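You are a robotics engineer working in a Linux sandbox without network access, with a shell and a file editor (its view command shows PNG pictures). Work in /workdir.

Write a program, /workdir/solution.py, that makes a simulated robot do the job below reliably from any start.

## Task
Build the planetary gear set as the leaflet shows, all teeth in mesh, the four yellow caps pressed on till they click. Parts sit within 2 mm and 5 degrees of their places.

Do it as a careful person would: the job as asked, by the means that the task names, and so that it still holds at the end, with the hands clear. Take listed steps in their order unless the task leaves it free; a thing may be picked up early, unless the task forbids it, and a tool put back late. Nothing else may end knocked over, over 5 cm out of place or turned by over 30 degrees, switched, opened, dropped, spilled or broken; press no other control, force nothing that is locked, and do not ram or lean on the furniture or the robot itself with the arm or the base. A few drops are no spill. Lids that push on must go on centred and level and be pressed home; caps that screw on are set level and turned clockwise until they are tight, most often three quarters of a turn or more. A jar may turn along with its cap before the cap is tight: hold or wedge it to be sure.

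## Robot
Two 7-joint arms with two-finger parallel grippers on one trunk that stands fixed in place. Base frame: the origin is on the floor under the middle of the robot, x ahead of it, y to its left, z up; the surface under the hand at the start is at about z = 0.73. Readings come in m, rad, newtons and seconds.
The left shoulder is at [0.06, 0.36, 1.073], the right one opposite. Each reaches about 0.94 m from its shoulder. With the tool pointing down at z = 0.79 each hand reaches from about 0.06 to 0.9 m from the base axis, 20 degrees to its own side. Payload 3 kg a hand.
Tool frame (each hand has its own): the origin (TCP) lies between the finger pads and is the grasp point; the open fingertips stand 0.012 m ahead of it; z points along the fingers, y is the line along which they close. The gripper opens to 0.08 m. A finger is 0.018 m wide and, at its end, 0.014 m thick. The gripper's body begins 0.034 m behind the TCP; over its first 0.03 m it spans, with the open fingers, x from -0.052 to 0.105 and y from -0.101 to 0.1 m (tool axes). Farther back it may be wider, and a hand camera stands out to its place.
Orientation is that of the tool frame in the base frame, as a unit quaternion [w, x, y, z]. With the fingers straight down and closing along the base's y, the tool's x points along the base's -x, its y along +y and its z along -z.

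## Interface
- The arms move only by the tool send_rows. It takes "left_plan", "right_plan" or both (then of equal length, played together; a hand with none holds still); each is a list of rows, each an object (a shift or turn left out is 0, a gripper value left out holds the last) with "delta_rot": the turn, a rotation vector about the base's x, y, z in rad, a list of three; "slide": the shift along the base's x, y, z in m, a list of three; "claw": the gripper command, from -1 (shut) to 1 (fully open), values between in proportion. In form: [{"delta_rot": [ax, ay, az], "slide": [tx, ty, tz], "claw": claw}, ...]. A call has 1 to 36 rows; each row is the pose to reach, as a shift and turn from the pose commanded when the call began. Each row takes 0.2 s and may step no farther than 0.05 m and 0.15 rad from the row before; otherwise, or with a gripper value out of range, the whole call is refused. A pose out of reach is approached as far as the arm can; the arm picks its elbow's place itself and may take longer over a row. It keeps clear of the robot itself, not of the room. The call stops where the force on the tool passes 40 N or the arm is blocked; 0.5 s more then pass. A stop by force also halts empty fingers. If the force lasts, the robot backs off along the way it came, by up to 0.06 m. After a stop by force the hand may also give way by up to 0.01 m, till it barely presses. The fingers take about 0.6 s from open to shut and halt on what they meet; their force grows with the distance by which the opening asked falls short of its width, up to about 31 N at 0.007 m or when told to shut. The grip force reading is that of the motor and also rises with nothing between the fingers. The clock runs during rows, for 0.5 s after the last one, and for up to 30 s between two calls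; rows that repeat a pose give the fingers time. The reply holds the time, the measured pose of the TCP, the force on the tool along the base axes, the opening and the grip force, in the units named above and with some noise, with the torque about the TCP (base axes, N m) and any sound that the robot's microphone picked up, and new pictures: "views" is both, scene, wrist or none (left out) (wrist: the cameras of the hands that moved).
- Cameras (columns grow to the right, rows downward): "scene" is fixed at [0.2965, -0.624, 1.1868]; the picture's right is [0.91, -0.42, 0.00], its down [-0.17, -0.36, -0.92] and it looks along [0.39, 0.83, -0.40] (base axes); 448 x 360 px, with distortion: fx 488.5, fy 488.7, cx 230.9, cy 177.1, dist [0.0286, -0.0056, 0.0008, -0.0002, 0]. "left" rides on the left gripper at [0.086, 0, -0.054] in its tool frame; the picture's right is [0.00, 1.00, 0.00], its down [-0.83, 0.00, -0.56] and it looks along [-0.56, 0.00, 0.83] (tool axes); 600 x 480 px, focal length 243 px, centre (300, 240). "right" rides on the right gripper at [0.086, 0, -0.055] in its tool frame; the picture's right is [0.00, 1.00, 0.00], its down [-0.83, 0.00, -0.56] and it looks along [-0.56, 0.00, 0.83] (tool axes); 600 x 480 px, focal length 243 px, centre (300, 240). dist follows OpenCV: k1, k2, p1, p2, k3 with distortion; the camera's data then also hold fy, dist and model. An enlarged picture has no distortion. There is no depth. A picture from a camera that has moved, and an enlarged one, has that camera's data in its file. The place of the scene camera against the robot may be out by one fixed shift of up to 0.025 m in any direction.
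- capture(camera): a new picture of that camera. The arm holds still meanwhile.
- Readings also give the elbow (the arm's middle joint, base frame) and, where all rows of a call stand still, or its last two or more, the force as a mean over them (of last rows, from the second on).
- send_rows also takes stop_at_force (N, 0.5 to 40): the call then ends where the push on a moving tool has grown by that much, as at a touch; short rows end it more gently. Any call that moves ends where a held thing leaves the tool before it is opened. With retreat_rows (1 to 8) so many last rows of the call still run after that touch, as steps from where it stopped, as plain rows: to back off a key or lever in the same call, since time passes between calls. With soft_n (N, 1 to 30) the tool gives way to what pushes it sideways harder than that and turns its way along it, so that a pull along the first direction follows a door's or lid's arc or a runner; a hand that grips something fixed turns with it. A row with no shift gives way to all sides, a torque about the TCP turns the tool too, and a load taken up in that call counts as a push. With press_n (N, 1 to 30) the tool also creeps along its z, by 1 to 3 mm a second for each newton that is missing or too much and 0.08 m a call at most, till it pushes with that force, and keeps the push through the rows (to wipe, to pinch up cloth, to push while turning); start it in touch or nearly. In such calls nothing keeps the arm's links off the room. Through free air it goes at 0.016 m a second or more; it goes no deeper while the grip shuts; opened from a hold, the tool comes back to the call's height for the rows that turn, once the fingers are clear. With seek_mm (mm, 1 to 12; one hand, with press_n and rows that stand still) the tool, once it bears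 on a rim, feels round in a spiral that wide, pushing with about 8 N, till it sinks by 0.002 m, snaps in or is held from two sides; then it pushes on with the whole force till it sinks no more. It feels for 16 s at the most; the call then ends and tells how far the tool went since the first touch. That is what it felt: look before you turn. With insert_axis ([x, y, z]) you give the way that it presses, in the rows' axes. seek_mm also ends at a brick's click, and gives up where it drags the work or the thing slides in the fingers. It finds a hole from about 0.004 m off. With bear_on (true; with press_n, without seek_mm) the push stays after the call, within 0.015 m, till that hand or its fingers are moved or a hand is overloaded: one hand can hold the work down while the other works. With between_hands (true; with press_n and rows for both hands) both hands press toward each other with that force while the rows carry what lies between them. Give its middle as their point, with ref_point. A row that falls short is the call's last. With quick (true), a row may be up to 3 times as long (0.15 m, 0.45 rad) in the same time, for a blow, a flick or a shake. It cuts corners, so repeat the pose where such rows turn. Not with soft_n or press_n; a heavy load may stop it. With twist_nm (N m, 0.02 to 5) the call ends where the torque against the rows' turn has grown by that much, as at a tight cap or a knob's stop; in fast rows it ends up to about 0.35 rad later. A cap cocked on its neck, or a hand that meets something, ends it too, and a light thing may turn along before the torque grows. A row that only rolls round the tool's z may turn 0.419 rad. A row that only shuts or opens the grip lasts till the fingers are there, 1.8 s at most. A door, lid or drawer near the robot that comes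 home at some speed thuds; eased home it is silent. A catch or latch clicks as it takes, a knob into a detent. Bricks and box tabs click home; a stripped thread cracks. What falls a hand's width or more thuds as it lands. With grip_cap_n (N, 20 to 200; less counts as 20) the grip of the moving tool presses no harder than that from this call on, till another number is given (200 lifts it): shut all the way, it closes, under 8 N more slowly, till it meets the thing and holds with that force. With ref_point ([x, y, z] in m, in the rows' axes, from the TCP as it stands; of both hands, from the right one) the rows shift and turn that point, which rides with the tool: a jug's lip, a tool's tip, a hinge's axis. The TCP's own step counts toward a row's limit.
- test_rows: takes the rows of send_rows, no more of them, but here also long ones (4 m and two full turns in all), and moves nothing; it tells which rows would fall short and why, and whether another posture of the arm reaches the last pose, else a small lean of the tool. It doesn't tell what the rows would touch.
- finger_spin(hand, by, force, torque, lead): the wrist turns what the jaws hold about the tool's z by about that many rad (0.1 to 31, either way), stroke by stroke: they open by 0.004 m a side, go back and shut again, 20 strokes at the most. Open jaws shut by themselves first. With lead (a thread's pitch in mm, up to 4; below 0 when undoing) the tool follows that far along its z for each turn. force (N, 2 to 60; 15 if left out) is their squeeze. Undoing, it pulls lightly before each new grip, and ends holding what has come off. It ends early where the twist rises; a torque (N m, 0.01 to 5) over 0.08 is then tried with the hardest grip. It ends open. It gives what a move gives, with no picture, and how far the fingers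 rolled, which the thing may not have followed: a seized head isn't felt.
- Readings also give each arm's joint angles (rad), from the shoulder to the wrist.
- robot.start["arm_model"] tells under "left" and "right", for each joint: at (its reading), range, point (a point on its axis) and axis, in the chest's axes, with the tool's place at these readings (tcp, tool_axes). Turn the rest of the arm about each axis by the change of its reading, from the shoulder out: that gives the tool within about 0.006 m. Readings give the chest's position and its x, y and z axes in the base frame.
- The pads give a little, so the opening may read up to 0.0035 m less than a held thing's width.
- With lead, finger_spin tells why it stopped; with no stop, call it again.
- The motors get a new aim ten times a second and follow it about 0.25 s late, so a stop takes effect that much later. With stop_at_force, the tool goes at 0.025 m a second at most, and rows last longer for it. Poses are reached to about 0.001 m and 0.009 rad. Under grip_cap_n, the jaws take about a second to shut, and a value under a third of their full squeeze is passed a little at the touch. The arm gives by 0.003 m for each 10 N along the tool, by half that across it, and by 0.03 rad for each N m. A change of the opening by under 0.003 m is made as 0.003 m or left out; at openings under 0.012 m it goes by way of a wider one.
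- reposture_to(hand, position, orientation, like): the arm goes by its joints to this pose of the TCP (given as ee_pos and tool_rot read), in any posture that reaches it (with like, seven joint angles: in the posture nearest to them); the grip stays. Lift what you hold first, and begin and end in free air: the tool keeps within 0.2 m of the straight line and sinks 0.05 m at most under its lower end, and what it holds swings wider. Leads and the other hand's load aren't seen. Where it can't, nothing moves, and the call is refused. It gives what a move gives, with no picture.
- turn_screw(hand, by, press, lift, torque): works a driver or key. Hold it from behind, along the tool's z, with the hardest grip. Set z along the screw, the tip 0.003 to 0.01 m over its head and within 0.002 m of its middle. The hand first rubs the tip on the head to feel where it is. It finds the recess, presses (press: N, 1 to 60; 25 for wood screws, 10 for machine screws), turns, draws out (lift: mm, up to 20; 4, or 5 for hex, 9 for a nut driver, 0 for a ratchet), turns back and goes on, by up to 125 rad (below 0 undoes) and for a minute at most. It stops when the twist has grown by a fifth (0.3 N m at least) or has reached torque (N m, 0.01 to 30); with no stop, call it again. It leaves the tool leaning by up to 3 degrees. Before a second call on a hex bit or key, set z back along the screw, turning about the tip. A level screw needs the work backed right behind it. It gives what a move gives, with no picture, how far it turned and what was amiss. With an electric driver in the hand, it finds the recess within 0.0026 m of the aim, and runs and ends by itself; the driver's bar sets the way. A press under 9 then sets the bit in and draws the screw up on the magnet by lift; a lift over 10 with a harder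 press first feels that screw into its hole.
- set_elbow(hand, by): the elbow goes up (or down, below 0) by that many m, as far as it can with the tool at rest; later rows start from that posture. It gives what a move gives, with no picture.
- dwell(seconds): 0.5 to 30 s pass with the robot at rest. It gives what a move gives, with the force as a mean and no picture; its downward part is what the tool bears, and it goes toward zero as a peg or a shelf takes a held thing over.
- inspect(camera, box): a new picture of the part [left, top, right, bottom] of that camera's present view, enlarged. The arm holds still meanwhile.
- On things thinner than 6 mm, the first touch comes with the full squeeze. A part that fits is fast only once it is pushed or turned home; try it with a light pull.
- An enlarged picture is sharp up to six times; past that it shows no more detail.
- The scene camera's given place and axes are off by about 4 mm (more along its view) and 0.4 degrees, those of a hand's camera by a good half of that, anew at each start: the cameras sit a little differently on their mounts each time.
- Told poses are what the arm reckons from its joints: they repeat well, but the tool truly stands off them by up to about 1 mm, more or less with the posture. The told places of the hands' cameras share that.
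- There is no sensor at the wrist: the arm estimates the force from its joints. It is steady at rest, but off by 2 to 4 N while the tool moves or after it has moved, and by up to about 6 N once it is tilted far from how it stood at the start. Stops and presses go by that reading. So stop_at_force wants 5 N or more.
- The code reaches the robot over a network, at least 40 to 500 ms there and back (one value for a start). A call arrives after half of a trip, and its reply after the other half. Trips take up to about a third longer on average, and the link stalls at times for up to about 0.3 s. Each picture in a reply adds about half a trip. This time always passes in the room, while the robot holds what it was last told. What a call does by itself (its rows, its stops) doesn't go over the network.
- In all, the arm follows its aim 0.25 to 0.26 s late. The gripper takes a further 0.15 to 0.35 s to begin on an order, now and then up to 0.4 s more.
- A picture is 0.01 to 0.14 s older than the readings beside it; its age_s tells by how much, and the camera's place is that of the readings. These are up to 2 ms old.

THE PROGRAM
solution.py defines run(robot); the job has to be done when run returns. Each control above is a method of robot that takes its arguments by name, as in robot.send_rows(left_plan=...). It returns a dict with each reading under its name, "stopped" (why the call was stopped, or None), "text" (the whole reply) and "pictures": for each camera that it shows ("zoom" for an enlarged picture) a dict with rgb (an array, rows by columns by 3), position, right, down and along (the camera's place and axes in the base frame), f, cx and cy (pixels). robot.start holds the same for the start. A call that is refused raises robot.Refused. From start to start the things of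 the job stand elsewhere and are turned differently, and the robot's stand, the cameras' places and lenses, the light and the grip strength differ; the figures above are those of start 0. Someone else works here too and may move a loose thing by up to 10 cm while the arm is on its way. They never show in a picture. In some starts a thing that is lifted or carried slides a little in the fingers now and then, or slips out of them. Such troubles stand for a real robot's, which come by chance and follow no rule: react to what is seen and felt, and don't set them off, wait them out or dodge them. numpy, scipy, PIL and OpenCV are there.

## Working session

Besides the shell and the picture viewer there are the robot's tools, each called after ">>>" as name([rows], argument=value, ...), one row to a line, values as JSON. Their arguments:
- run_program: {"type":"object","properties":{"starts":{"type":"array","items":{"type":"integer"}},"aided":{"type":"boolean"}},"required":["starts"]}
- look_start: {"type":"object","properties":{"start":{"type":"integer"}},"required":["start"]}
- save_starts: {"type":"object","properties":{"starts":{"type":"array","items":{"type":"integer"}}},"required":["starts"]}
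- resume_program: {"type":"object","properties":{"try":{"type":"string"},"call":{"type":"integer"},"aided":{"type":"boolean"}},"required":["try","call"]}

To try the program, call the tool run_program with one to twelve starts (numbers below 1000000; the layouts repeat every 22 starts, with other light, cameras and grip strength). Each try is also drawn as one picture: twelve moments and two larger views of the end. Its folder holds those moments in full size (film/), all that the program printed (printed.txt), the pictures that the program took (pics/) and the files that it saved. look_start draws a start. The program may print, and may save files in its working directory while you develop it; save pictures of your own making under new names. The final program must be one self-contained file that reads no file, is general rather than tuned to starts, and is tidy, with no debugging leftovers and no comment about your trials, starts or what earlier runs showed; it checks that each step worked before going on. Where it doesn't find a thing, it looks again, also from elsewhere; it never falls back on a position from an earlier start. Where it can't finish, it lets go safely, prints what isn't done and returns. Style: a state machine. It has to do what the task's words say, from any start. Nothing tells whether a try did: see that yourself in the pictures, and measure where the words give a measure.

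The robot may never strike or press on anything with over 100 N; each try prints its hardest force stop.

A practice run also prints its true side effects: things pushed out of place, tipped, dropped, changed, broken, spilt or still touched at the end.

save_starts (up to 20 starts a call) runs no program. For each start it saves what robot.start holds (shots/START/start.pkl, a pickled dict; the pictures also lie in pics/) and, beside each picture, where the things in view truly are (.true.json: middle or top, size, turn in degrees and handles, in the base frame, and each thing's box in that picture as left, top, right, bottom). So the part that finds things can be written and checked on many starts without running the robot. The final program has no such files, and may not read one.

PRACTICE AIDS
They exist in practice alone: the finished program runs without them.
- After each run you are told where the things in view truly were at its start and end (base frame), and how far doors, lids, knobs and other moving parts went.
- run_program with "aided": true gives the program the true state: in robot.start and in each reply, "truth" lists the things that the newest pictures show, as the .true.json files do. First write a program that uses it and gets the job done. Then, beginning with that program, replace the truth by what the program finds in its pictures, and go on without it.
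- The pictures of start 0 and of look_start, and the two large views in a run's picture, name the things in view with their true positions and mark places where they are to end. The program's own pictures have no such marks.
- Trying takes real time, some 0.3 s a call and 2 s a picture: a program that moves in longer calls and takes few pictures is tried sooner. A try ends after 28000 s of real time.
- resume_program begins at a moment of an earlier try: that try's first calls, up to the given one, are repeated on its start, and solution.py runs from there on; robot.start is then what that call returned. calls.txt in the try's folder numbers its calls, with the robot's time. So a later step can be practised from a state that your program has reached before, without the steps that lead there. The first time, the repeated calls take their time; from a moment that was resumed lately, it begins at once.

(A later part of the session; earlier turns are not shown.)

```bash
cd /workdir && ls && cp -r src backup/src_041 && wc -l src/*.py && cat build.py && cat src/70_job.py
```

```text
backup
build.py
dev
log.txt
pics
runs
shots
solution.py
src
start0
summ.py
   104 src/10_core.py
   112 src/20_shape.py
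   108 src/25_parts.py
    97 src/27_kinds.py
    89 src/30_view.py
   164 src/35_fit.py
   281 src/40_chart.py
    82 src/50_hand.py
   295 src/55_plan.py
   150 src/60_arm.py
   648 src/70_job.py
     7 src/90_main.py
  2137 total
import glob,sys,re
final='final' in sys.argv
parts=[]
for f in sorted(glob.glob('/workdir/src/*.py')):
    if f.endswith('90_main.py') and not final: parts.append(open('/workdir/dev/devhead.py').read())
    if f.endswith('90_main.py') and 'resume' in sys.argv:
        import pickle,gzip,zlib,base64,numpy as np
        a=[x for x in sys.argv[sys.argv.index('resume')+1:] if x!='faults']; d='/workdir/runs/'+a[0]
        S=pickle.load(gzip.open(d+'/state%04d.pkl.gz'%int(a[1]))); Z=dict(np.load(d+'/bench.npz'))
        parts.append('RESUME = %r\n'%base64.b64encode(zlib.compress(pickle.dumps((S,Z,int(a[1]))))).decode())
        if len(a)>2: parts.append(open(a[2]).read()+'\n')
    if f.endswith('90_main.py') and 'faults' in sys.argv: parts.append(open('/workdir/dev/faults.py').read()+'\n\n')
    s=open(f).read()
    if final: s=''.join(l for l in s.splitlines(True) if not l.rstrip().endswith('#dev'))
    parts.append(s.rstrip('\n')+'\n\n\n')
open('/workdir/solution.py','w').write(''.join(parts).rstrip('\n')+'\n')
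compile(open('/workdir/solution.py').read(),'solution.py','exec')
# ---------------------------------------------------------------- the job

FAIR, SURE = 0.72, 0.96   # support for a part, as a share of what it gets in a plain picture


class Stuck(Exception):
    """The job cannot go on from what is known of the bench."""


def hover(part, relief):
    """How far a part seems to be over what it rests on."""
    return relief.over(part.pose(part.kind.surface[::3]), -4 * MM).min()


def resting(part, view, relief):
    """A part's distance is poorly seen: slides it along the line of sight out of, or onto, what it rests on."""
    ray, height = unit(part.middle - view.camera.p), hover(part, relief)
    play = 0.6 * MM if part.kind.height > part.kind.radius else 7 * MM
    excess = (height - np.clip(height, -0.3 * MM, play)) * (abs(height) < 7 * MM)
    return Part(part.kind, part.pose.shifted(ray * excess / max(-ray[2], 0.4)))


def sight(view, kinds, point, slack, bench, doubtful):
    """The unknown part near the point that a view shows best, and the support for it."""
    relief = bench.relief(clutter=False)
    hidden, found = hidden_by(relief), [(None, 0.0)]
    for kind in kinds:
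        taken = [part.middle for part in bench.parts() if part.kind is kind]
        stand = THRUST_STAND if kind is THRUST else 0

        def possible(pose):
            part = Part(kind, pose)
            return (-4 * MM < hover(part, relief) < 25 * MM
                    and all(np.linalg.norm(part.middle - other) > 6 * MM for other in taken))

        low, high = relief.floors(point, slack + kind.size / 2) + [0, stand]
        count = 1 + int((high - low) * kind.radius / (0.17 * MM))
        fits = [search_part(view, kind, [*point[:2], z + kind.height / 2], slack, hidden, taken, possible)
                for z in low + (np.arange(count) + 0.5) / count * (high - low)]
        fits += [refine_around(view, kind, part.pose, hidden) for part in doubtful if part.kind is kind]
        log('   examine', point * 1e3, kind.name, [(round(quality(m), 2), round(deg(p.tilt)), round(1e3 * hover(Part(kind, p), relief), 1)) for p, m in fits])  #dev
        for pose, matches in fits:
            part, support = resting(Part(kind, pose), view, relief), quality(matches) / kind.clarity
            part.matches = matches  #dev
            if possible(pose) and (support > SURE or hover(part, relief) < 5 * MM + stand):
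                found.append((part, support))
    return max(found, key=lambda sighting: sighting[1])


def fit_in_fingers(view, kind, expected):
    """The pose of a held part, which may have slid or swung between the pads, and its matches."""
    hidden, closing = hidden_by(), view.tool.R[:, 1]

    def pinched(pose):
        shift = kind.middle(pose) - kind.middle(expected)
        return (np.linalg.norm(shift) < 10 * MM and abs(shift @ closing) < 4 * MM
                and abs(abs(pose.axis @ closing) - abs(expected.axis @ closing)) < 0.25)

    def drawn_from(pose):
        pose, matches = refine([view], kind, pose, 1.5 * MM, hidden)
        if kind.period and kind is not PLATE:
            return refine([view], kind, best_phase([view], kind, pose, hidden), 0.5 * MM, hidden)
        return pose, matches

    def better(fit, other):
        clearly = quality(other[1]) > quality(fit[1]) + 0.04 and evidence(other[1]) > evidence(fit[1])
        return other if clearly and pinched(other[0]) else fit

    fit = functools.reduce(better, [drawn_from(expected.shifted(-UP * slide * MM)) for slide in (0, 3, 6)])
    if quality(fit[1]) < FAIR * kind.clarity:
        fit = better(fit, search_part(view, kind, kind.middle(expected), 10 * MM, hidden, possible=pinched))
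    pose, matches = fit
    return kind.end_for_end(pose) if kind.two_sided and pose.axis @ expected.axis < 0 else pose, matches


class Job:
    """A state machine: each state is a method that returns the next one."""

    TRIES_PER_SEAT, FRESH_STARTS = 12, 3

    def __init__(self, robot):
        self.arms = {side: Arm(robot, side) for side in SHOULDERS}
        self.arm = self.arms['left']   # the one at work; the other one rests
        self.bench = Bench()
        self.kind = self.pin = None    # the seat that is being filled
        self.part = self.grasp = None  # the part for it, and how it is taken
        self.held = None               # its pose in the tool's frame while it is held
        self.seating = None            # how it is to be put on its seat
        self.last_seen = None
        self.earlier = []              # the grasps that were made for this seat
        self.tries = self.fresh_starts = 0
        self.doubts = 0                # how often the part has not looked as expected, just before the grasp

    def run(self, state):
        while state:
            log_state(self, state)  #dev
            try:
                state = state()
            except Trouble as trouble:
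                print('Trouble:', trouble)
                state = self.recover
            except Stuck as reason:
                print('Stuck:', reason)
                state = self.start_afresh

    def count_try(self):
        self.tries += 1
        if self.tries > self.TRIES_PER_SEAT:
            raise Stuck('the %s could not be put in its place' % self.kind.name)

    # ---- moving and looking

    def use(self, side):
        if self.arm.side != side:
            self.go_to_rest()
            self.arm = self.arms[side]

    def go_to_rest(self):
        if np.linalg.norm(self.arm.pose.p - self.arm.rest.p) > 0.01:
            self.arm.follow(self.arm.route(self.arm.rest, self.bench.relief()) or [self.arm.rest])

    def by_cost(self, options):
        return sorted(options, key=lambda option: option.cost + 0.5 * (option.side != self.arm.side))

    def go_to_first(self, options, relief, ahead=lambda option: [option.tool]):
        """Of some options, goes to the first pose of the first one whose poses the arm can all reach."""
        refused = []
        for option in options:
            if any(option.resembles(other) for other in refused):
                continue
            self.use(option.side)
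            if self.held is None and option.gap is not None:
                self.arm.set_gap(option.gap)
            first, *rest = ahead(option)
            route = self.arm.route(first, relief)
            if route and self.arm.can_follow(route + rest):
                self.arm.follow(route)
                return option
            refused.append(option)
            if len(refused) > 15:
                break
        return None

    def hover_at_first(self, options_for):
        """Goes to just above the cheapest of either hand's options that can be reached."""
        options = self.by_cost([option for side in self.arms for option in options_for(side)])
        return self.go_to_first(options, self.bench.relief(), lambda o: [o.tool.shifted(UP * 12 * MM), o.tool])

    def go_and_face(self, point, distance, side=None, **wishes):
        """Takes a camera to where it sees the point well. Tells whether there is such a place."""
        relief = self.bench.relief()
        options = []
        for arm in [self.arms[side]] if side else self.arms.values():
            options += view_options(arm, point, distance, relief, **wishes)[:60]
        return self.go_to_first(self.by_cost(options), relief) is not None

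    def wide_views(self, points):
        return [self.arm.look_wide() for point in points
                if self.go_and_face(point, 0.27, yaws=rad([-30, 0, 30]), pitches=(-10, 0, 10, 20), angles=(20,))]

    def tiles(self, rows):
        """Points on the table whose wide views cover these rows of it, from left to right."""
        columns = span(*self.bench.sides(0.2), 0.23)[::-1]
        return [np.array([x, y, TABLE]) for k, y in enumerate(columns) for x in rows[::1 if k % 2 else -1]]

    def examine(self, point, kinds, slack=16 * MM):
        """The unknown part of one of these kinds near the point, or None. If in doubt, two views have to agree."""
        size, eyes, doubtful, wishes = max(kind.size for kind in kinds), [], [], {}
        low, high = self.bench.relief(clutter=False).floors(point, slack + size / 2)
        aim = np.array([*point[:2], (low + high + kinds[0].height) / 2])
        for _ in range(3):
            side = self.arm.side if eyes else None
            face = functools.partial(self.go_and_face, aim, 0.15 + size / 2, side, avoid=eyes)
            if not (wishes and face(**wishes) or face()):
                break
            view = self.arm.look(aim, size + slack + 3 * MM + (high - low) / 4)
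            eyes.append(view.camera.p)
            part, support = sight(view, kinds, point, slack + size / 16, self.bench, doubtful)
            if part: log_fit(view, part.kind, part.pose, part.matches, 'examine hover %.1f support %.2f' % (hover(part, self.bench.relief(clutter=False)) * 1e3, support))  #dev
            if support > SURE or support > FAIR and any(part.agrees_with(other, 4.5 * MM) for other in doubtful):
                return part
            if support > FAIR:
                doubtful.append(part)
                along = np.arctan2(part.pose.axis[1], part.pose.axis[0]) + rad([0, 180])
                wishes = dict(yaws=along, pitches=(0, 15), angles=(38,)) if np.sin(part.pose.tilt) > 0.7 else {}
            elif support < 0.5 or len(eyes) > 1:
                break
        return None

    def take_stock(self, views):
        """Looks closely at every spot in the views that may be a part that is still missing."""
        bench, tried = self.bench, []
        for kind in bench.missing():
            for point in bench.spots(views, kind)[:kind.count + 8]:
                alike = [other for other in bench.missing() if other.colour == kind.colour
                         and other.size < 2 * kind.size and kind.size < 2 * other.size]
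                taken = [part.middle for part in bench.loose if part.kind is not RING] + tried
                if kind in alike and all(np.linalg.norm((point - other)[:2]) > 13 * MM for other in taken):
                    bench.add_loose(self.examine(point, alike))
                    tried.append(point)
            if kind.colour != 'grey' or kind is RING:
                tried = []

    def look_over(self, points):
        views = self.wide_views(points)
        if views:
            self.take_stock(views)
            self.bench.map_clutter(views)

    def look_on_carrier(self):
        """Looks for a grey part that has dropped onto the grey carrier, where its colour does not give it away."""
        bench, kind, carrier = self.bench, self.kind, self.bench.carrier
        if kind.colour != 'grey' or not self.earlier or np.linalg.norm(self.last_seen - carrier.middle) > 0.2:
            return
        between_pins = [carrier.middle + 30 * MM * heading(carrier.pose.yaw + (k + 0.5) * np.pi / 2) for k in range(4)]
        points, slack = ([carrier.middle], 45 * MM) if kind is RING else (between_pins, 30 * MM)
        for point in points:
            if kind in bench.missing():
                bench.add_loose(self.examine(point, [kind], slack))

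    def find_carrier(self, views):
        """Finds the carrier in wide views and fits it, with what is on it, in a close one. Tells whether it did."""
        carrier, whole = self.bench.carrier, assembly(self.bench.seats)
        former = carrier.pose
        for guess in carrier_guesses(views):
            pose = carrier.pose = Pose(guess.p, turn(UP * (former.yaw + wrap(guess.yaw - former.yaw, np.pi / 2))))
            if self.go_and_face(carrier.middle, 0.2, self.arm.side):
                view = self.arm.look(carrier.middle, 0.1)
                fits = []
                for angle in rad([0, 90, -90]):
                    rough, _ = refine([view], whole, pose.turned(UP * angle, pose.p), 7 * MM, hidden_by(), level=True)
                    fits.append(refine_around(view, whole, rough, hidden_by(), level=True))
                carrier.pose, matches = max(fits, key=lambda fit: evidence(fit[1]))
                log_fit(view, CARRIER, carrier.pose, matches, 'find carrier')  #dev
                if quality(matches) > 0.35:
                    return True
        carrier.pose = former
        return False

    def calibrate(self):
        """Finds the true place of the working hand's camera from views of the carrier."""
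        arm, carrier = self.arm, self.bench.carrier
        ahead = 0.6 * bearing_of(arm.side, carrier.pose.p)
        views = []
        for round_of_views in (((-52, 0), (0, -15), (52, 0)), ((25, 15), (-25, 15))):
            for yaw, pitch in round_of_views:
                yaws = ahead + rad([yaw - 10, yaw, yaw + 10])
                if self.go_and_face(carrier.middle, 0.17, arm.side, yaws=yaws, pitches=(pitch, pitch + 10)):
                    views.append(arm.look(carrier.middle, 0.075))
            if len(views) > 1:
                start = Pose([*carrier.pose.p[:2], TABLE], carrier.pose.R)
                pose, correction, support = fit_carrier_and_mount(views, start, Pose())
                log('   calibrated', arm.side, pose.p * 1e3, deg(pose.yaw), correction.p * 1e3, deg(rotvec(correction.R)), support)  #dev
                if support > 0.45:
                    carrier.pose, arm.correction = pose, correction
                    return
        raise Stuck('the %s camera could not be calibrated' % arm.side)

    def fit_held(self, view):
        """Updates the held part's pose in the hand from a picture. Tells whether it was seen there."""
        expected = self.arm.pose @ self.held
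< truncated lines 304-411 >
...    if self.kind is None:
            return self.finish
        self.count_try()
        parts = [part for part in bench.loose if part.kind is self.kind]
        if not parts:
            return self.search
        parts = [part for part in parts if np.linalg.norm(part.middle - bench.carrier.middle) < 70 * MM] or parts
        parts.sort(key=lambda part: (part is not self.part, round(part.pose.tilt, 1)))
        seat = bench.seat(self.kind, self.pin)
        for holds, clutter in ((holds_of, True), (holds_of, False), (askew_holds_of, False)):
            for self.part in parts:
                plans = plans_for(self.part, holds(self.kind), seat, bench.relief(self.part, clutter=clutter))
                plans.sort(key=lambda plan: plan.cost + sum(plan.resembles(other) for other in self.earlier))
                self.grasp = self.go_to_first(
                    plans, bench.relief(), lambda plan: [plan.tool.shifted(30 * MM * way_in(plan.tool.R)), plan.tool])
                if self.grasp:
                    log_plan(self)  #dev
                    return self.take
        return self.drag

    def drag(self):
        """Drags a part that no hand can take toward more room."""
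        part, relief = self.part, self.bench.relief(self.part, clutter=False)
        shift = way_out(part, relief)
        with_part = self.bench.relief(clutter=False)
        option = self.hover_at_first(lambda side: dragging_options(side, part, shift, relief, with_part))
        if option is None:
            raise Stuck('no hand can take the %s' % self.kind.name)
        log('   drag', part.middle * 1e3, shift * 1e3, 'cost %.1f' % option.cost)  #dev
        arm, self.last_seen = self.arm, part.middle + shift
        self.bench.loose.remove(part)
        arm.move(option.tool.shifted(-UP * 2 * MM), pace=2 * MM, stop_at_force=7)
        arm.move(arm.pose.shifted(shift), pace=1.5 * MM, press_n=6)
        arm.rise(0.05)
        return self.locate

    def take(self):
        """Checks that the part is still there, closes the fingers on it and lifts it."""
        arm, part, kind, grasp = self.arm, self.part, self.kind, self.grasp
        arm.clicked = False
        relief = self.bench.relief(part, clutter=False)
        view = arm.look(part.middle, kind.size + 6 * MM)
        pose, matches = refine_around(view, kind, part.pose, hidden_by(relief))
        seen = resting(Part(kind, pose), view, relief)
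        shift = seen.middle - part.middle
        log_fit(view, kind, pose, matches, 'pregrasp shift %s' % (shift * 1e3))  #dev
        support, goal = quality(matches) / kind.clarity, grasp.tool
        if support > FAIR and seen.agrees_with(part, 6 * MM):
            part.pose, goal = seen.pose, goal.shifted(shift)
        elif self.doubts == 0:
            self.doubts, self.last_seen = 1, part.middle
            self.bench.loose.remove(part)
            return self.locate
        elif self.doubts == 1 and support > SURE:
            self.doubts, part.pose = 2, seen.pose
            return self.choose
        self.doubts, self.last_seen = 0, part.middle
        self.bench.loose.remove(part)
        arm.move(goal.shifted(way_in(goal.R) * 20 * MM), pace=0.01)
        arm.move(goal, pace=3 * MM, stop_at_force=10)
        self.earlier.append(grasp)
        if np.linalg.norm(arm.pose.p - goal.p) > 3.5 * MM:
            raise Trouble('the fingers did not get to the %s' % kind.name)
        arm.set_gap(grasp.hold.GRIP)
        if not grasp.hold.reads_as(arm.gap):
            raise Trouble('the fingers did not close on the %s as planned' % kind.name)
        self.hold_at(arm.pose.inv() @ part.pose)
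        arm.rise(np.clip(15 * MM - relief.over(arm.pose(arm.load), 8 * MM).min(), 20 * MM, 60 * MM))
        self.check_grip()
        if not self.fit_held(arm.look(kind.middle(arm.pose @ self.held), kind.size + 6 * MM)):
            return self.set_down
        return self.carry if grasp.direct else self.set_down

    def set_down(self):
        """Puts the held part on the bare table, as upright as the hand can, for a better grasp."""
        arm, relief = self.arm, self.bench.relief()
        gap = self.grasp.hold.opening(PARKING_PLAY)
        options = parking_options(arm.side, self.kind, self.held, gap, self.bench.free_spot(), relief)
        option = self.go_to_first(options, relief, lambda o: [o.tool.shifted(UP * (o.rise + 15 * MM)), o.tool])
        if option is None:
            raise Stuck('there is no room to put the %s down' % self.kind.name)
        self.check_grip()
        self.fit_held(arm.look(self.kind.middle(arm.pose @ self.held), self.kind.size + 6 * MM))
        above = (arm.pose @ self.held)(self.kind.outline)[:, 2].min() - TABLE
        log('   park tilt %.0f rise %.1f above %.1f' % (deg((arm.pose @ self.held).tilt), option.rise * 1e3, above * 1e3))  #dev
        arm.move(arm.pose.shifted(-UP * (above - option.rise)), pace=2 * MM, stop_at_force=10)
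        self.let_go(option.gap)
        arm.rise(0.04)
        return self.locate

    def carry(self):
        """Brings the held part over its seat."""
        arm, kind, relief = self.arm, self.kind, self.bench.relief()
        gap = self.grasp.hold.opening(SEATING_PLAY, passing=False)
        options = seating_options(arm.side, kind, self.held, gap, self.bench.seat(kind, self.pin), relief)
        lift = CARRIER.height + 5 * MM - kind.seat
        self.seating = self.go_to_first(options, relief, lambda o: [o.tool.shifted(UP * lift), o.tool])
        return self.line_up if self.seating else self.set_down

    def seated_tool(self):
        """The tool's pose when the held part is on its seat: as planned, but turned a little for teeth or holes."""
        seat = self.bench.seat(self.kind, self.pin)
        spin = rotvec(seat.R.T @ self.seating.tool.R @ self.held.R)[2]
        if self.kind.period:
            spin -= np.clip(wrap(spin, self.kind.period), -rad(7), rad(7))
        return seat @ Pose(R=turn(UP * spin)) @ self.held.inv()

    def hovering_tool(self):
        return self.seated_tool().shifted(UP * (self.kind.entry + 4 * MM - self.kind.seat))

    def above_seat(self):
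        """How far the highest point of the held part's foot is over its seat."""
        part = self.arm.pose @ self.held
        return part.p[2] + np.sin(part.tilt) * self.kind.radius - self.bench.seat(self.kind, self.pin).p[2]

    def look_at_work(self):
        """A picture of the held part and of what lies under it."""
        middle = self.kind.middle(self.arm.pose @ self.held)
        return self.arm.look(middle - UP * 15 * MM, max(self.kind.size + 10 * MM, 45 * MM))

    def line_up(self):
        """Sees part and carrier in one picture, and trims the hand till the part hangs true over its pin."""
        arm, kind = self.arm, self.kind
        for _ in range(4):
            self.check_grip()
            view = self.look_at_work()
            if not self.fit_held(view):
                return self.set_down
            if not self.fit_carrier(view, Part(kind, arm.pose @ self.held)):
                return self.refind_carrier
            goal = self.hovering_tool()
            if goal.axis @ self.seating.tool.axis < np.cos(rad(8)):
                self.count_try()
                return self.carry
            off, askew = arm.pose(self.held.p) - goal(self.held.p), np.linalg.norm(rotvec(goal.R @ arm.pose.R.T))
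            log('   off', off * 1e3, 'askew %.1f' % deg(askew), 'phase %.0f' % (360 * wrap((goal @ self.held).yaw - self.bench.seat(kind, self.pin).yaw, kind.period or 1) / (kind.period or 1)))  #dev
            if np.linalg.norm(off[:2]) < 0.6 * MM and abs(off[2]) < 2 * MM and askew < rad(1.2):
                break
            arm.move(Pose([*goal.p[:2], max(goal.p[2], arm.pose.p[2] - MM)], goal.R), goal, pace=6 * MM)
        return self.insert

    def insert(self):
        """Lowers the part onto its seat. It lets go once the part is there, or well on its pin to slide home."""
        arm, kind, rise = self.arm, self.kind, self.seating.rise
        seated, hovering = self.seated_tool(), self.hovering_tool()
        height = {CAP: 2 * MM, RING: rise - 2 * MM}.get(kind, rise)
        arm.move(seated.shifted(UP * height), pace=2.5 * MM, stop_at_force=10)
        self.bench.mesh /= 10
        self.check_grip()
        log('   above seat %.1f' % (self.above_seat() * 1e3), ((arm.pose @ self.held).p - self.bench.seat(kind, self.pin).p) * 1e3)  #dev
        if kind in (PLANET, RING) and rise + 2.5 * MM < self.above_seat() < 20 * MM:
            turns = [arm.pose.turned(UP * kind.period * share, seated(self.held.p)) for share in (0.25, -0.25, 0)]
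            arm.move(*turns, pace=3 * MM, press_n=6, insert_axis=[0, 0, -1])
            log('   above seat %.1f' % (self.above_seat() * 1e3))  #dev
        if kind in (RING, PLATE):
            self.fit_held(self.look_at_work())
            log('   above seat %.1f' % (self.above_seat() * 1e3))  #dev
        if self.above_seat() > (rise + 5 * MM if kind in (PLANET, RING, PLATE) else kind.entry - kind.seat - 2 * MM):
            arm.move(Pose([*arm.pose.p[:2], hovering.p[2]], arm.pose.R), pace=4 * MM)
            self.count_try()
            return self.line_up if self.tries % 4 else self.set_down
        if kind is CAP:
            arm.move(seated.shifted(-UP * 9 * MM), pace=MM, stop_at_force=26)
        self.let_go(self.seating.gap)
        clear = arm.pose.shifted(UP * (CARRIER.height + 25 * MM - kind.seat))
        arm.move(arm.pose.shifted(UP * 8 * MM), clear, pace=8 * MM)
        return self.check

    def check(self):
        """Looks whether the part sits on its seat."""
        arm, kind, bench = self.arm, self.kind, self.bench
        eyes = []
        for look in range(2):
            seat = bench.seat(kind, self.pin)
            aim = kind.middle(seat)
            from_the_side = dict(pitches=(0, 10, 20), angles=(38,), avoid=eyes)
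            if look and not self.go_and_face(aim, 0.14 + kind.height, arm.side, **from_the_side):
                break
            view = arm.look(aim, max(kind.size + 10 * MM, 45 * MM))
            eyes.append(view.camera.p)
            self.fit_carrier(view, Part(kind, seat))
            height = self.height_over_seat(view, kind, self.pin)
            if height is not None and (height < 2 * MM and arm.clicked if kind is CAP else height < 1.2 * MM):
                bench.seats.append((kind, self.pin))
                print('The %s is in place.' % kind.name)
                return self.choose
        self.last_seen = aim + UP * (height or 0)
        return self.press if height is not None and kind is CAP else self.locate

    def press(self):
        """Presses the cap home with shut fingertips."""
        self.count_try()
        seat, relief = self.bench.seat(CAP, self.pin), self.bench.relief()
        under_tips = Pose([0, 0, 12 * MM + CAP.height], DOWN)
        option = self.hover_at_first(lambda side: seating_options(side, CAP, under_tips, 0, seat, relief))
        if option is None:
            return self.locate
        arm = self.arm
        arm.clicked = False
        arm.move(option.tool.shifted(UP * 4 * MM), pace=2 * MM, stop_at_force=10)
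        arm.move(*[arm.pose] * 20, press_n=24)
        arm.clicked |= arm.pose.p[2] < option.tool.p[2] + 0.3 * MM
        arm.rise(0.05)
        return self.check

    def locate(self):
        """Finds out how the part lies, where it was last seen."""
        self.part = self.examine(self.last_seen, [self.kind], 22 * MM)
        self.bench.add_loose(self.part)
        return self.choose if self.part else self.search

    def search(self):
        """Looks for a missing part: round where it was last seen, on the carrier, then all over the table."""
        self.doubts = 0
        near = [] if self.last_seen is None else [np.array([*self.last_seen[:2], TABLE])]
        for look in (lambda: self.look_over(near), self.look_on_carrier,
                     lambda: self.look_over(self.tiles([0.6, 0.82])),
                     lambda: self.look_over(self.tiles([0.42, 0.7, 0.9]))):
            if self.kind in self.bench.missing():
                look()
        if not any(part.kind is self.kind for part in self.bench.loose):
            raise Stuck('a %s is missing' % self.kind.name)
        return self.choose

    def refind_carrier(self):
        """Looks for a carrier that has been moved: where it was, then farther and farther round that."""
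        self.count_try()
        self.arm.rise(0.04)
        former = self.bench.carrier.pose.p
        for shift in ([0, 0, 0], [-0.06, 0.08, 0], [-0.06, -0.08, 0], [0.08, 0, 0]):
            if self.go_and_face(former + shift, 0.3, self.arm.side) and self.find_carrier([self.arm.look_wide()]):
                return self.carry
        raise Stuck('the carrier was not found')

    def recover(self):
        """Gets the hand clear after trouble, and goes on from what is then found."""
        arm, kind = self.arm, self.kind
        if kind is None:
            return self.start_afresh
        self.count_try()
        if self.held is not None and not self.grasp.hold.is_empty(arm.gap):
            arm.rise(0.03)
            return self.set_down
        if self.held is not None:
            fallen = kind.middle(arm.pose @ self.held)
            self.last_seen = np.array([*fallen[:2], self.bench.ground[cell_of(fallen)] + kind.height / 2])
            self.hold_at(None)
            if np.linalg.norm((fallen - self.bench.seat(kind, self.pin).p)[:2]) < 6 * MM:
                arm.rise(0.04)
                return self.check
        elif self.grasp:
            arm.set_gap(self.grasp.hold.loosened(arm.gap, self.grasp.gap))
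        arm.rise(0.04, way_in(arm.pose.R))
        return self.locate if kind in self.bench.missing() and self.last_seen is not None else self.choose

    def start_afresh(self):
        """Empties the hand and takes it away; then forgets the loose parts, to look the whole bench over again."""
        arm = self.arm
        with contextlib.suppress(Stuck, Trouble):
            if self.held is not None:
                self.set_down()
        with contextlib.suppress(Trouble):
            if self.held is not None:
                arm.move(arm.pose.shifted(-UP * 0.3), pace=4 * MM, stop_at_force=10)
                self.let_go(self.grasp.hold.opening(PARKING_PLAY))
            arm.rise(0.05)
            self.go_to_rest()
        self.kind, self.pin, self.bench.loose = None, None, []
        self.fresh_starts += 1
        return self.look_around if self.held is None and self.fresh_starts <= self.FRESH_STARTS else self.report

    def finish(self):
        self.go_to_rest()
        return self.report

    def report(self):
        seated = [kind for kind, _ in self.bench.seats]
        undone = ['%d x %s' % (kind.count - seated.count(kind), kind.name)
                  for kind in LEAFLET_ORDER if seated.count(kind) < kind.count]
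        print('Not finished. Not in place: %s.' % ', '.join(undone) if undone else 'The gear set is built.')
```

```bash
cd /workdir && sed -n 300,415p src/70_job.py && cat dev/exp_one.py && cat dev/exp_press.py && cat dev/faults.py
```

```text
        if quality(matches) < 0.3 or np.linalg.norm((pose.p - seat.p)[:2]) > 3 * MM:
            return None
        return max(on_axis.p[2] - seat.p[2], np.sin(pose.tilt) * kind.radius - MM)

    def fit_carrier(self, view, *parts):
        """Updates the carrier's pose and its gears' phase. Tells whether it was seen about where it should be."""
        carrier = self.bench.carrier
        start = Pose([*carrier.pose.p[:2], TABLE], carrier.pose.R)
        pose, matches = refine_around(view, assembly(self.bench.seats), start, hidden_by(*parts), level=True)
        log_fit(view, CARRIER, pose, matches, 'carrier moved %s %.2f' % ((pose.p - carrier.pose.p) * 1e3, deg(pose.yaw - carrier.pose.yaw)))  #dev
        if quality(matches) < 0.35 or abs(pose.p[2] - TABLE) > 2.5 * MM:
            return False
        carrier.pose = pose
        if self.kind in (PLANET, RING):
            self.bench.note_teeth(view, hidden_by(self.bench.relief(carrier, clutter=False), *parts))
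            log('   mesh %.0f (%.0f)' % (deg(np.angle(self.bench.mesh)), abs(self.bench.mesh)))  #dev
        return True

    def overview(self):
        """Wide views of the table from high up, from more places if the carrier is not in the first ones."""
        views = {arm: [] for arm in self.arms.values()}
        for arm in views:
            arm.follow([arm.rest], gap=WIDE_OPEN)
        for stations in (((0.38, 0.36, -15), (0.55, 0.27, 15)), ((0.6, 0.1, 5), (0.5, 0.1, -5))):
            for arm, own in views.items():
                for x, y, pitch in stations:
                    arm.follow([Pose([x, np.copysign(y, arm.rest.p[1]), arm.rest.p[2]], tool_axes(0, rad(pitch)))])
                    own.append(arm.look_wide(full=True))
                arm.follow([arm.rest])
                arm.table_chroma = table_chroma(own)
                for view in own:
                    view.table_chroma = arm.table_chroma
            if carrier_guesses(sum(views.values(), [])):
                return views
        raise Stuck('the carrier was not found')

    # ---- the states

    def look_around(self):
        """Finds the carrier, calibrates both cameras on it while it is bare, and maps the bench and its parts."""
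        bench, overview = self.bench, self.overview()
        views = sum(overview.values(), [])
        guess = carrier_guesses(views)[0]
        bench.carrier = Part(CARRIER, Pose(guess.p, bench.carrier.pose.R) if bench.seats else guess)
        bench.map_fixtures(views)
        for arm in self.arms.values():
            arm.rest.p[1] = np.clip(arm.rest.p[1], *bench.sides(0.15))
            arm.follow([arm.rest])
        self.use('right')
        if not self.find_carrier(views):
            raise Stuck('the carrier was not found')
        for side in () if bench.seats else ('right', 'left'):
            self.use(side)
            self.calibrate()
            for view in overview[self.arm]:
                view.camera = view.told @ self.arm.correction
        survey = self.wide_views(self.tiles([0.6, 0.82]))
        bench.map_fixtures(views + survey)
        self.take_stock(survey)
        bench.map_fixtures(views + survey)
        bench.map_clutter(survey)
        log_bench(bench)  #dev
        return self.choose

    def choose(self):
        """Picks a part for the next seat (first any that lies on the carrier) and brings an open hand over it."""
        bench = self.bench
        if bench.next_seat() != (self.kind, self.pin):
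            (self.kind, self.pin), self.tries, self.doubts, self.earlier = bench.next_seat(), 0, 0, []
        if self.kind is None:
            return self.finish
        self.count_try()
        parts = [part for part in bench.loose if part.kind is self.kind]
        if not parts:
            return self.search
        parts = [part for part in parts if np.linalg.norm(part.middle - bench.carrier.middle) < 70 * MM] or parts
        parts.sort(key=lambda part: (part is not self.part, round(part.pose.tilt, 1)))
        seat = bench.seat(self.kind, self.pin)
        for holds, clutter in ((holds_of, True), (holds_of, False), (askew_holds_of, False)):
            for self.part in parts:
                plans = plans_for(self.part, holds(self.kind), seat, bench.relief(self.part, clutter=clutter))
                plans.sort(key=lambda plan: plan.cost + sum(plan.resembles(other) for other in self.earlier))
                self.grasp = self.go_to_first(
                    plans, bench.relief(), lambda plan: [plan.tool.shifted(30 * MM * way_in(plan.tool.R)), plan.tool])
                if self.grasp:
                    log_plan(self)  #dev
                    return self.take
        return self.drag

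    def drag(self):
        """Drags a part that no hand can take toward more room."""
        part, relief = self.part, self.bench.relief(self.part, clutter=False)
        shift = way_out(part, relief)
        with_part = self.bench.relief(clutter=False)
        option = self.hover_at_first(lambda side: dragging_options(side, part, shift, relief, with_part))
        if option is None:
            raise Stuck('no hand can take the %s' % self.kind.name)
        log('   drag', part.middle * 1e3, shift * 1e3, 'cost %.1f' % option.cost)  #dev
        arm, self.last_seen = self.arm, part.middle + shift
        self.bench.loose.remove(part)
        arm.move(option.tool.shifted(-UP * 2 * MM), pace=2 * MM, stop_at_force=7)
        arm.move(arm.pose.shifted(shift), pace=1.5 * MM, press_n=6)
        arm.rise(0.05)
        return self.locate

    def take(self):
        """Checks that the part is still there, closes the fingers on it and lifts it."""
        arm, part, kind, grasp = self.arm, self.part, self.kind, self.grasp
        arm.clicked = False
        relief = self.bench.relief(part, clutter=False)
        view = arm.look(part.middle, kind.size + 6 * MM)
        pose, matches = refine_around(view, kind, part.pose, hidden_by(relief))
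        seen = resting(Part(kind, pose), view, relief)
        shift = seen.middle - part.middle
        log_fit(view, kind, pose, matches, 'pregrasp shift %s' % (shift * 1e3))  #dev
        support, goal = quality(matches) / kind.clarity, grasp.tool
def EXPERIMENT(job):
    n = len(job.bench.seats); state = job.choose
    while len(job.bench.seats) == n and state:
        log_state(job, state); state = state()
    job.go_to_rest()
def EXPERIMENT(job):
    job.kind, job.pin = job.bench.next_seat(); job.arm = job.arms['right']
    b = job.bench
    b.loose.remove(min(b.loose, key=lambda p: np.linalg.norm(p.middle - [0.795, -0.2475, 0.745])))
    job.last_seen = CAP.middle(b.seat(CAP, job.pin))
    n = len(b.seats); state = job.press
    while len(b.seats) == n and state:
        log_state(job, state); state = state()
    job.go_to_rest()
# fault injection for practice runs only
FAULT = {}
def faults_init(job):
    if FAULT: return
    import zlib
    rng = FAULT['rng'] = np.random.default_rng(zlib.crc32(DEV['robot'].start['pictures']['left']['rgb'].tobytes()) + int(job.arms['left'].pose.p[1] * 1e4) % 1000)
    names = FAULT_NAMES
    FAULT['todo'] = sorted({str(n) for n in rng.choice(names, FAULT_COUNT, replace=False)})
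    FAULT['nth'] = int(rng.integers(4))
    print('FAULTS', ' '.join(FAULT['todo']), FAULT['nth'])
def due(job, name):
    if name in FAULT['todo'] and (job.kind.count == 1 or [k for k, _ in job.bench.seats].count(job.kind) >= FAULT['nth']):
        FAULT['todo'].remove(name); return True
_carry, _insert, _choose, _look_around = Job.carry, Job.insert, Job.choose, Job.look_around
def look_around(self):
    faults_init(self); return _look_around(self)
def carry(self):
    faults_init(self)
    arm, kind, rng = self.arm, self.kind, FAULT['rng']; short = kind.name.replace('carrier ', '').replace('pilot ', '').split()[0]
    if due(self, short + '@stuck'):
        print('FORCED STUCK', short); raise Stuck('forced')
    if due(self, short + '@top'):
        state = _carry(self)
        if state != self.line_up: return state
        d = rng.uniform(1, 5.5) * MM; arm.move(arm.pose.shifted(d * heading(rng.uniform(0, 6.3))))
        print('DROP', short, 'on top at %.1f mm' % (d * 1e3))
        arm.set_gap(self.grasp.hold.loosened(arm.gap, self.grasp.hold.opening(3.5 * MM))); arm.rise(0.02); arm.set_gap(self.grasp.hold.GRIP)
        raise Trouble('forced drop')
    near = due(self, short + '@carrier'); far = not near and due(self, short + '@way')
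    if near or far:
        relief = self.bench.relief(); gap = self.grasp.hold.opening(SEATING_PLAY, passing=False)
        o = seating_options(arm.side, kind, self.held, gap, self.bench.seat(kind, self.pin), relief)[0]
        route = arm.route(o.tool.shifted(UP * (CARRIER.height + 5 * MM - kind.seat)), relief)
        fine = [Pose(a.p + s * (b.p - a.p), a.R) for a, b in zip(route[:-1], route[1:]) for s in (0, .2, .4, .6, .8)] + route[-1:]
        D = np.array([np.linalg.norm((p.p - o.tool.p)[:2]) for p in fine])
        d = rng.uniform(8, 70) * MM if near else rng.uniform(0.1, max(D[0], 0.11))
        k = int(np.argmax(D < d)); arm.follow(route[:k // 5 + 1] + [fine[k]])
        print('DROP', short, 'at %.0f mm' % (D[k] * 1e3))
        arm.set_gap(self.grasp.hold.loosened(arm.gap, self.grasp.hold.opening(3.5 * MM))); arm.set_gap(self.grasp.hold.GRIP)
        raise Trouble('forced drop')
    return _carry(self)
def insert(self):
    arm, kind = self.arm, self.kind
    if kind is CAP and due(self, 'nopress'):
        print('NOPRESS'); arm.move(self.seated_tool().shifted(UP * 2.5 * MM), pace=2.5 * MM, stop_at_force=6)
        self.let_go(self.seating.gap); arm.move(arm.pose.shifted(UP * 8 * MM), arm.pose.shifted(UP * (CARRIER.height + 25 * MM - kind.seat)), pace=8 * MM)
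        return self.check
    return _insert(self)
def choose(self):
    faults_init(self)
    b = self.bench
    if 'push' in FAULT['todo'] and len(b.seats) >= 2 + 4 * FAULT['nth'] and self.held is None:
        FAULT['todo'].remove('push'); arm = self.arm; c = b.carrier.pose; rng = FAULT['rng']
        top = Pose(c.p + UP * 0.084, tool_axes(bearing_of(arm.side, c.p)))
        route = arm.route(top.shifted(UP * 0.03), b.relief())
        if route and arm.can_follow(route + [top]):
            arm.follow(route); arm.set_gap(0.03); arm.move(top, pace=5 * MM, stop_at_force=10); arm.set_gap(0)
            d = rng.uniform(0.02, 0.09); end = top.shifted([-d, 0, 0.002]).turned(UP * rng.uniform(-0.15, 0.15), top.p + [-d, 0, 0])
            arm.move(top.shifted(UP * 0.002), end, pace=5 * MM); arm.set_gap(0.03); arm.rise(0.08); print('PUSHED', round(d, 3))
    return _choose(self)
Job.carry, Job.insert, Job.choose, Job.look_around = carry, insert, choose, look_around
FAULT_NAMES = ['thrust@carrier', 'bush@carrier', 'bush@way', 'planet@way', 'ring@carrier', 'plate@carrier', 'plate@way', 'cap@carrier', 'cap@way', 'bearing@way', 'nopress', 'nopress', 'push', 'push', 'push']
FAULT_NAMES = ['thrust@stuck', 'bush@stuck', 'planet@stuck', 'ring@stuck', 'plate@stuck', 'cap@stuck', 'bearing@stuck', 'push']
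FAULT_NAMES = ['thrust@top', 'sun@top', 'bush@top', 'planet@top', 'ring@top', 'plate@top', 'cap@top', 'bearing@top', 'nopress']
FAULT_COUNT = 3
```

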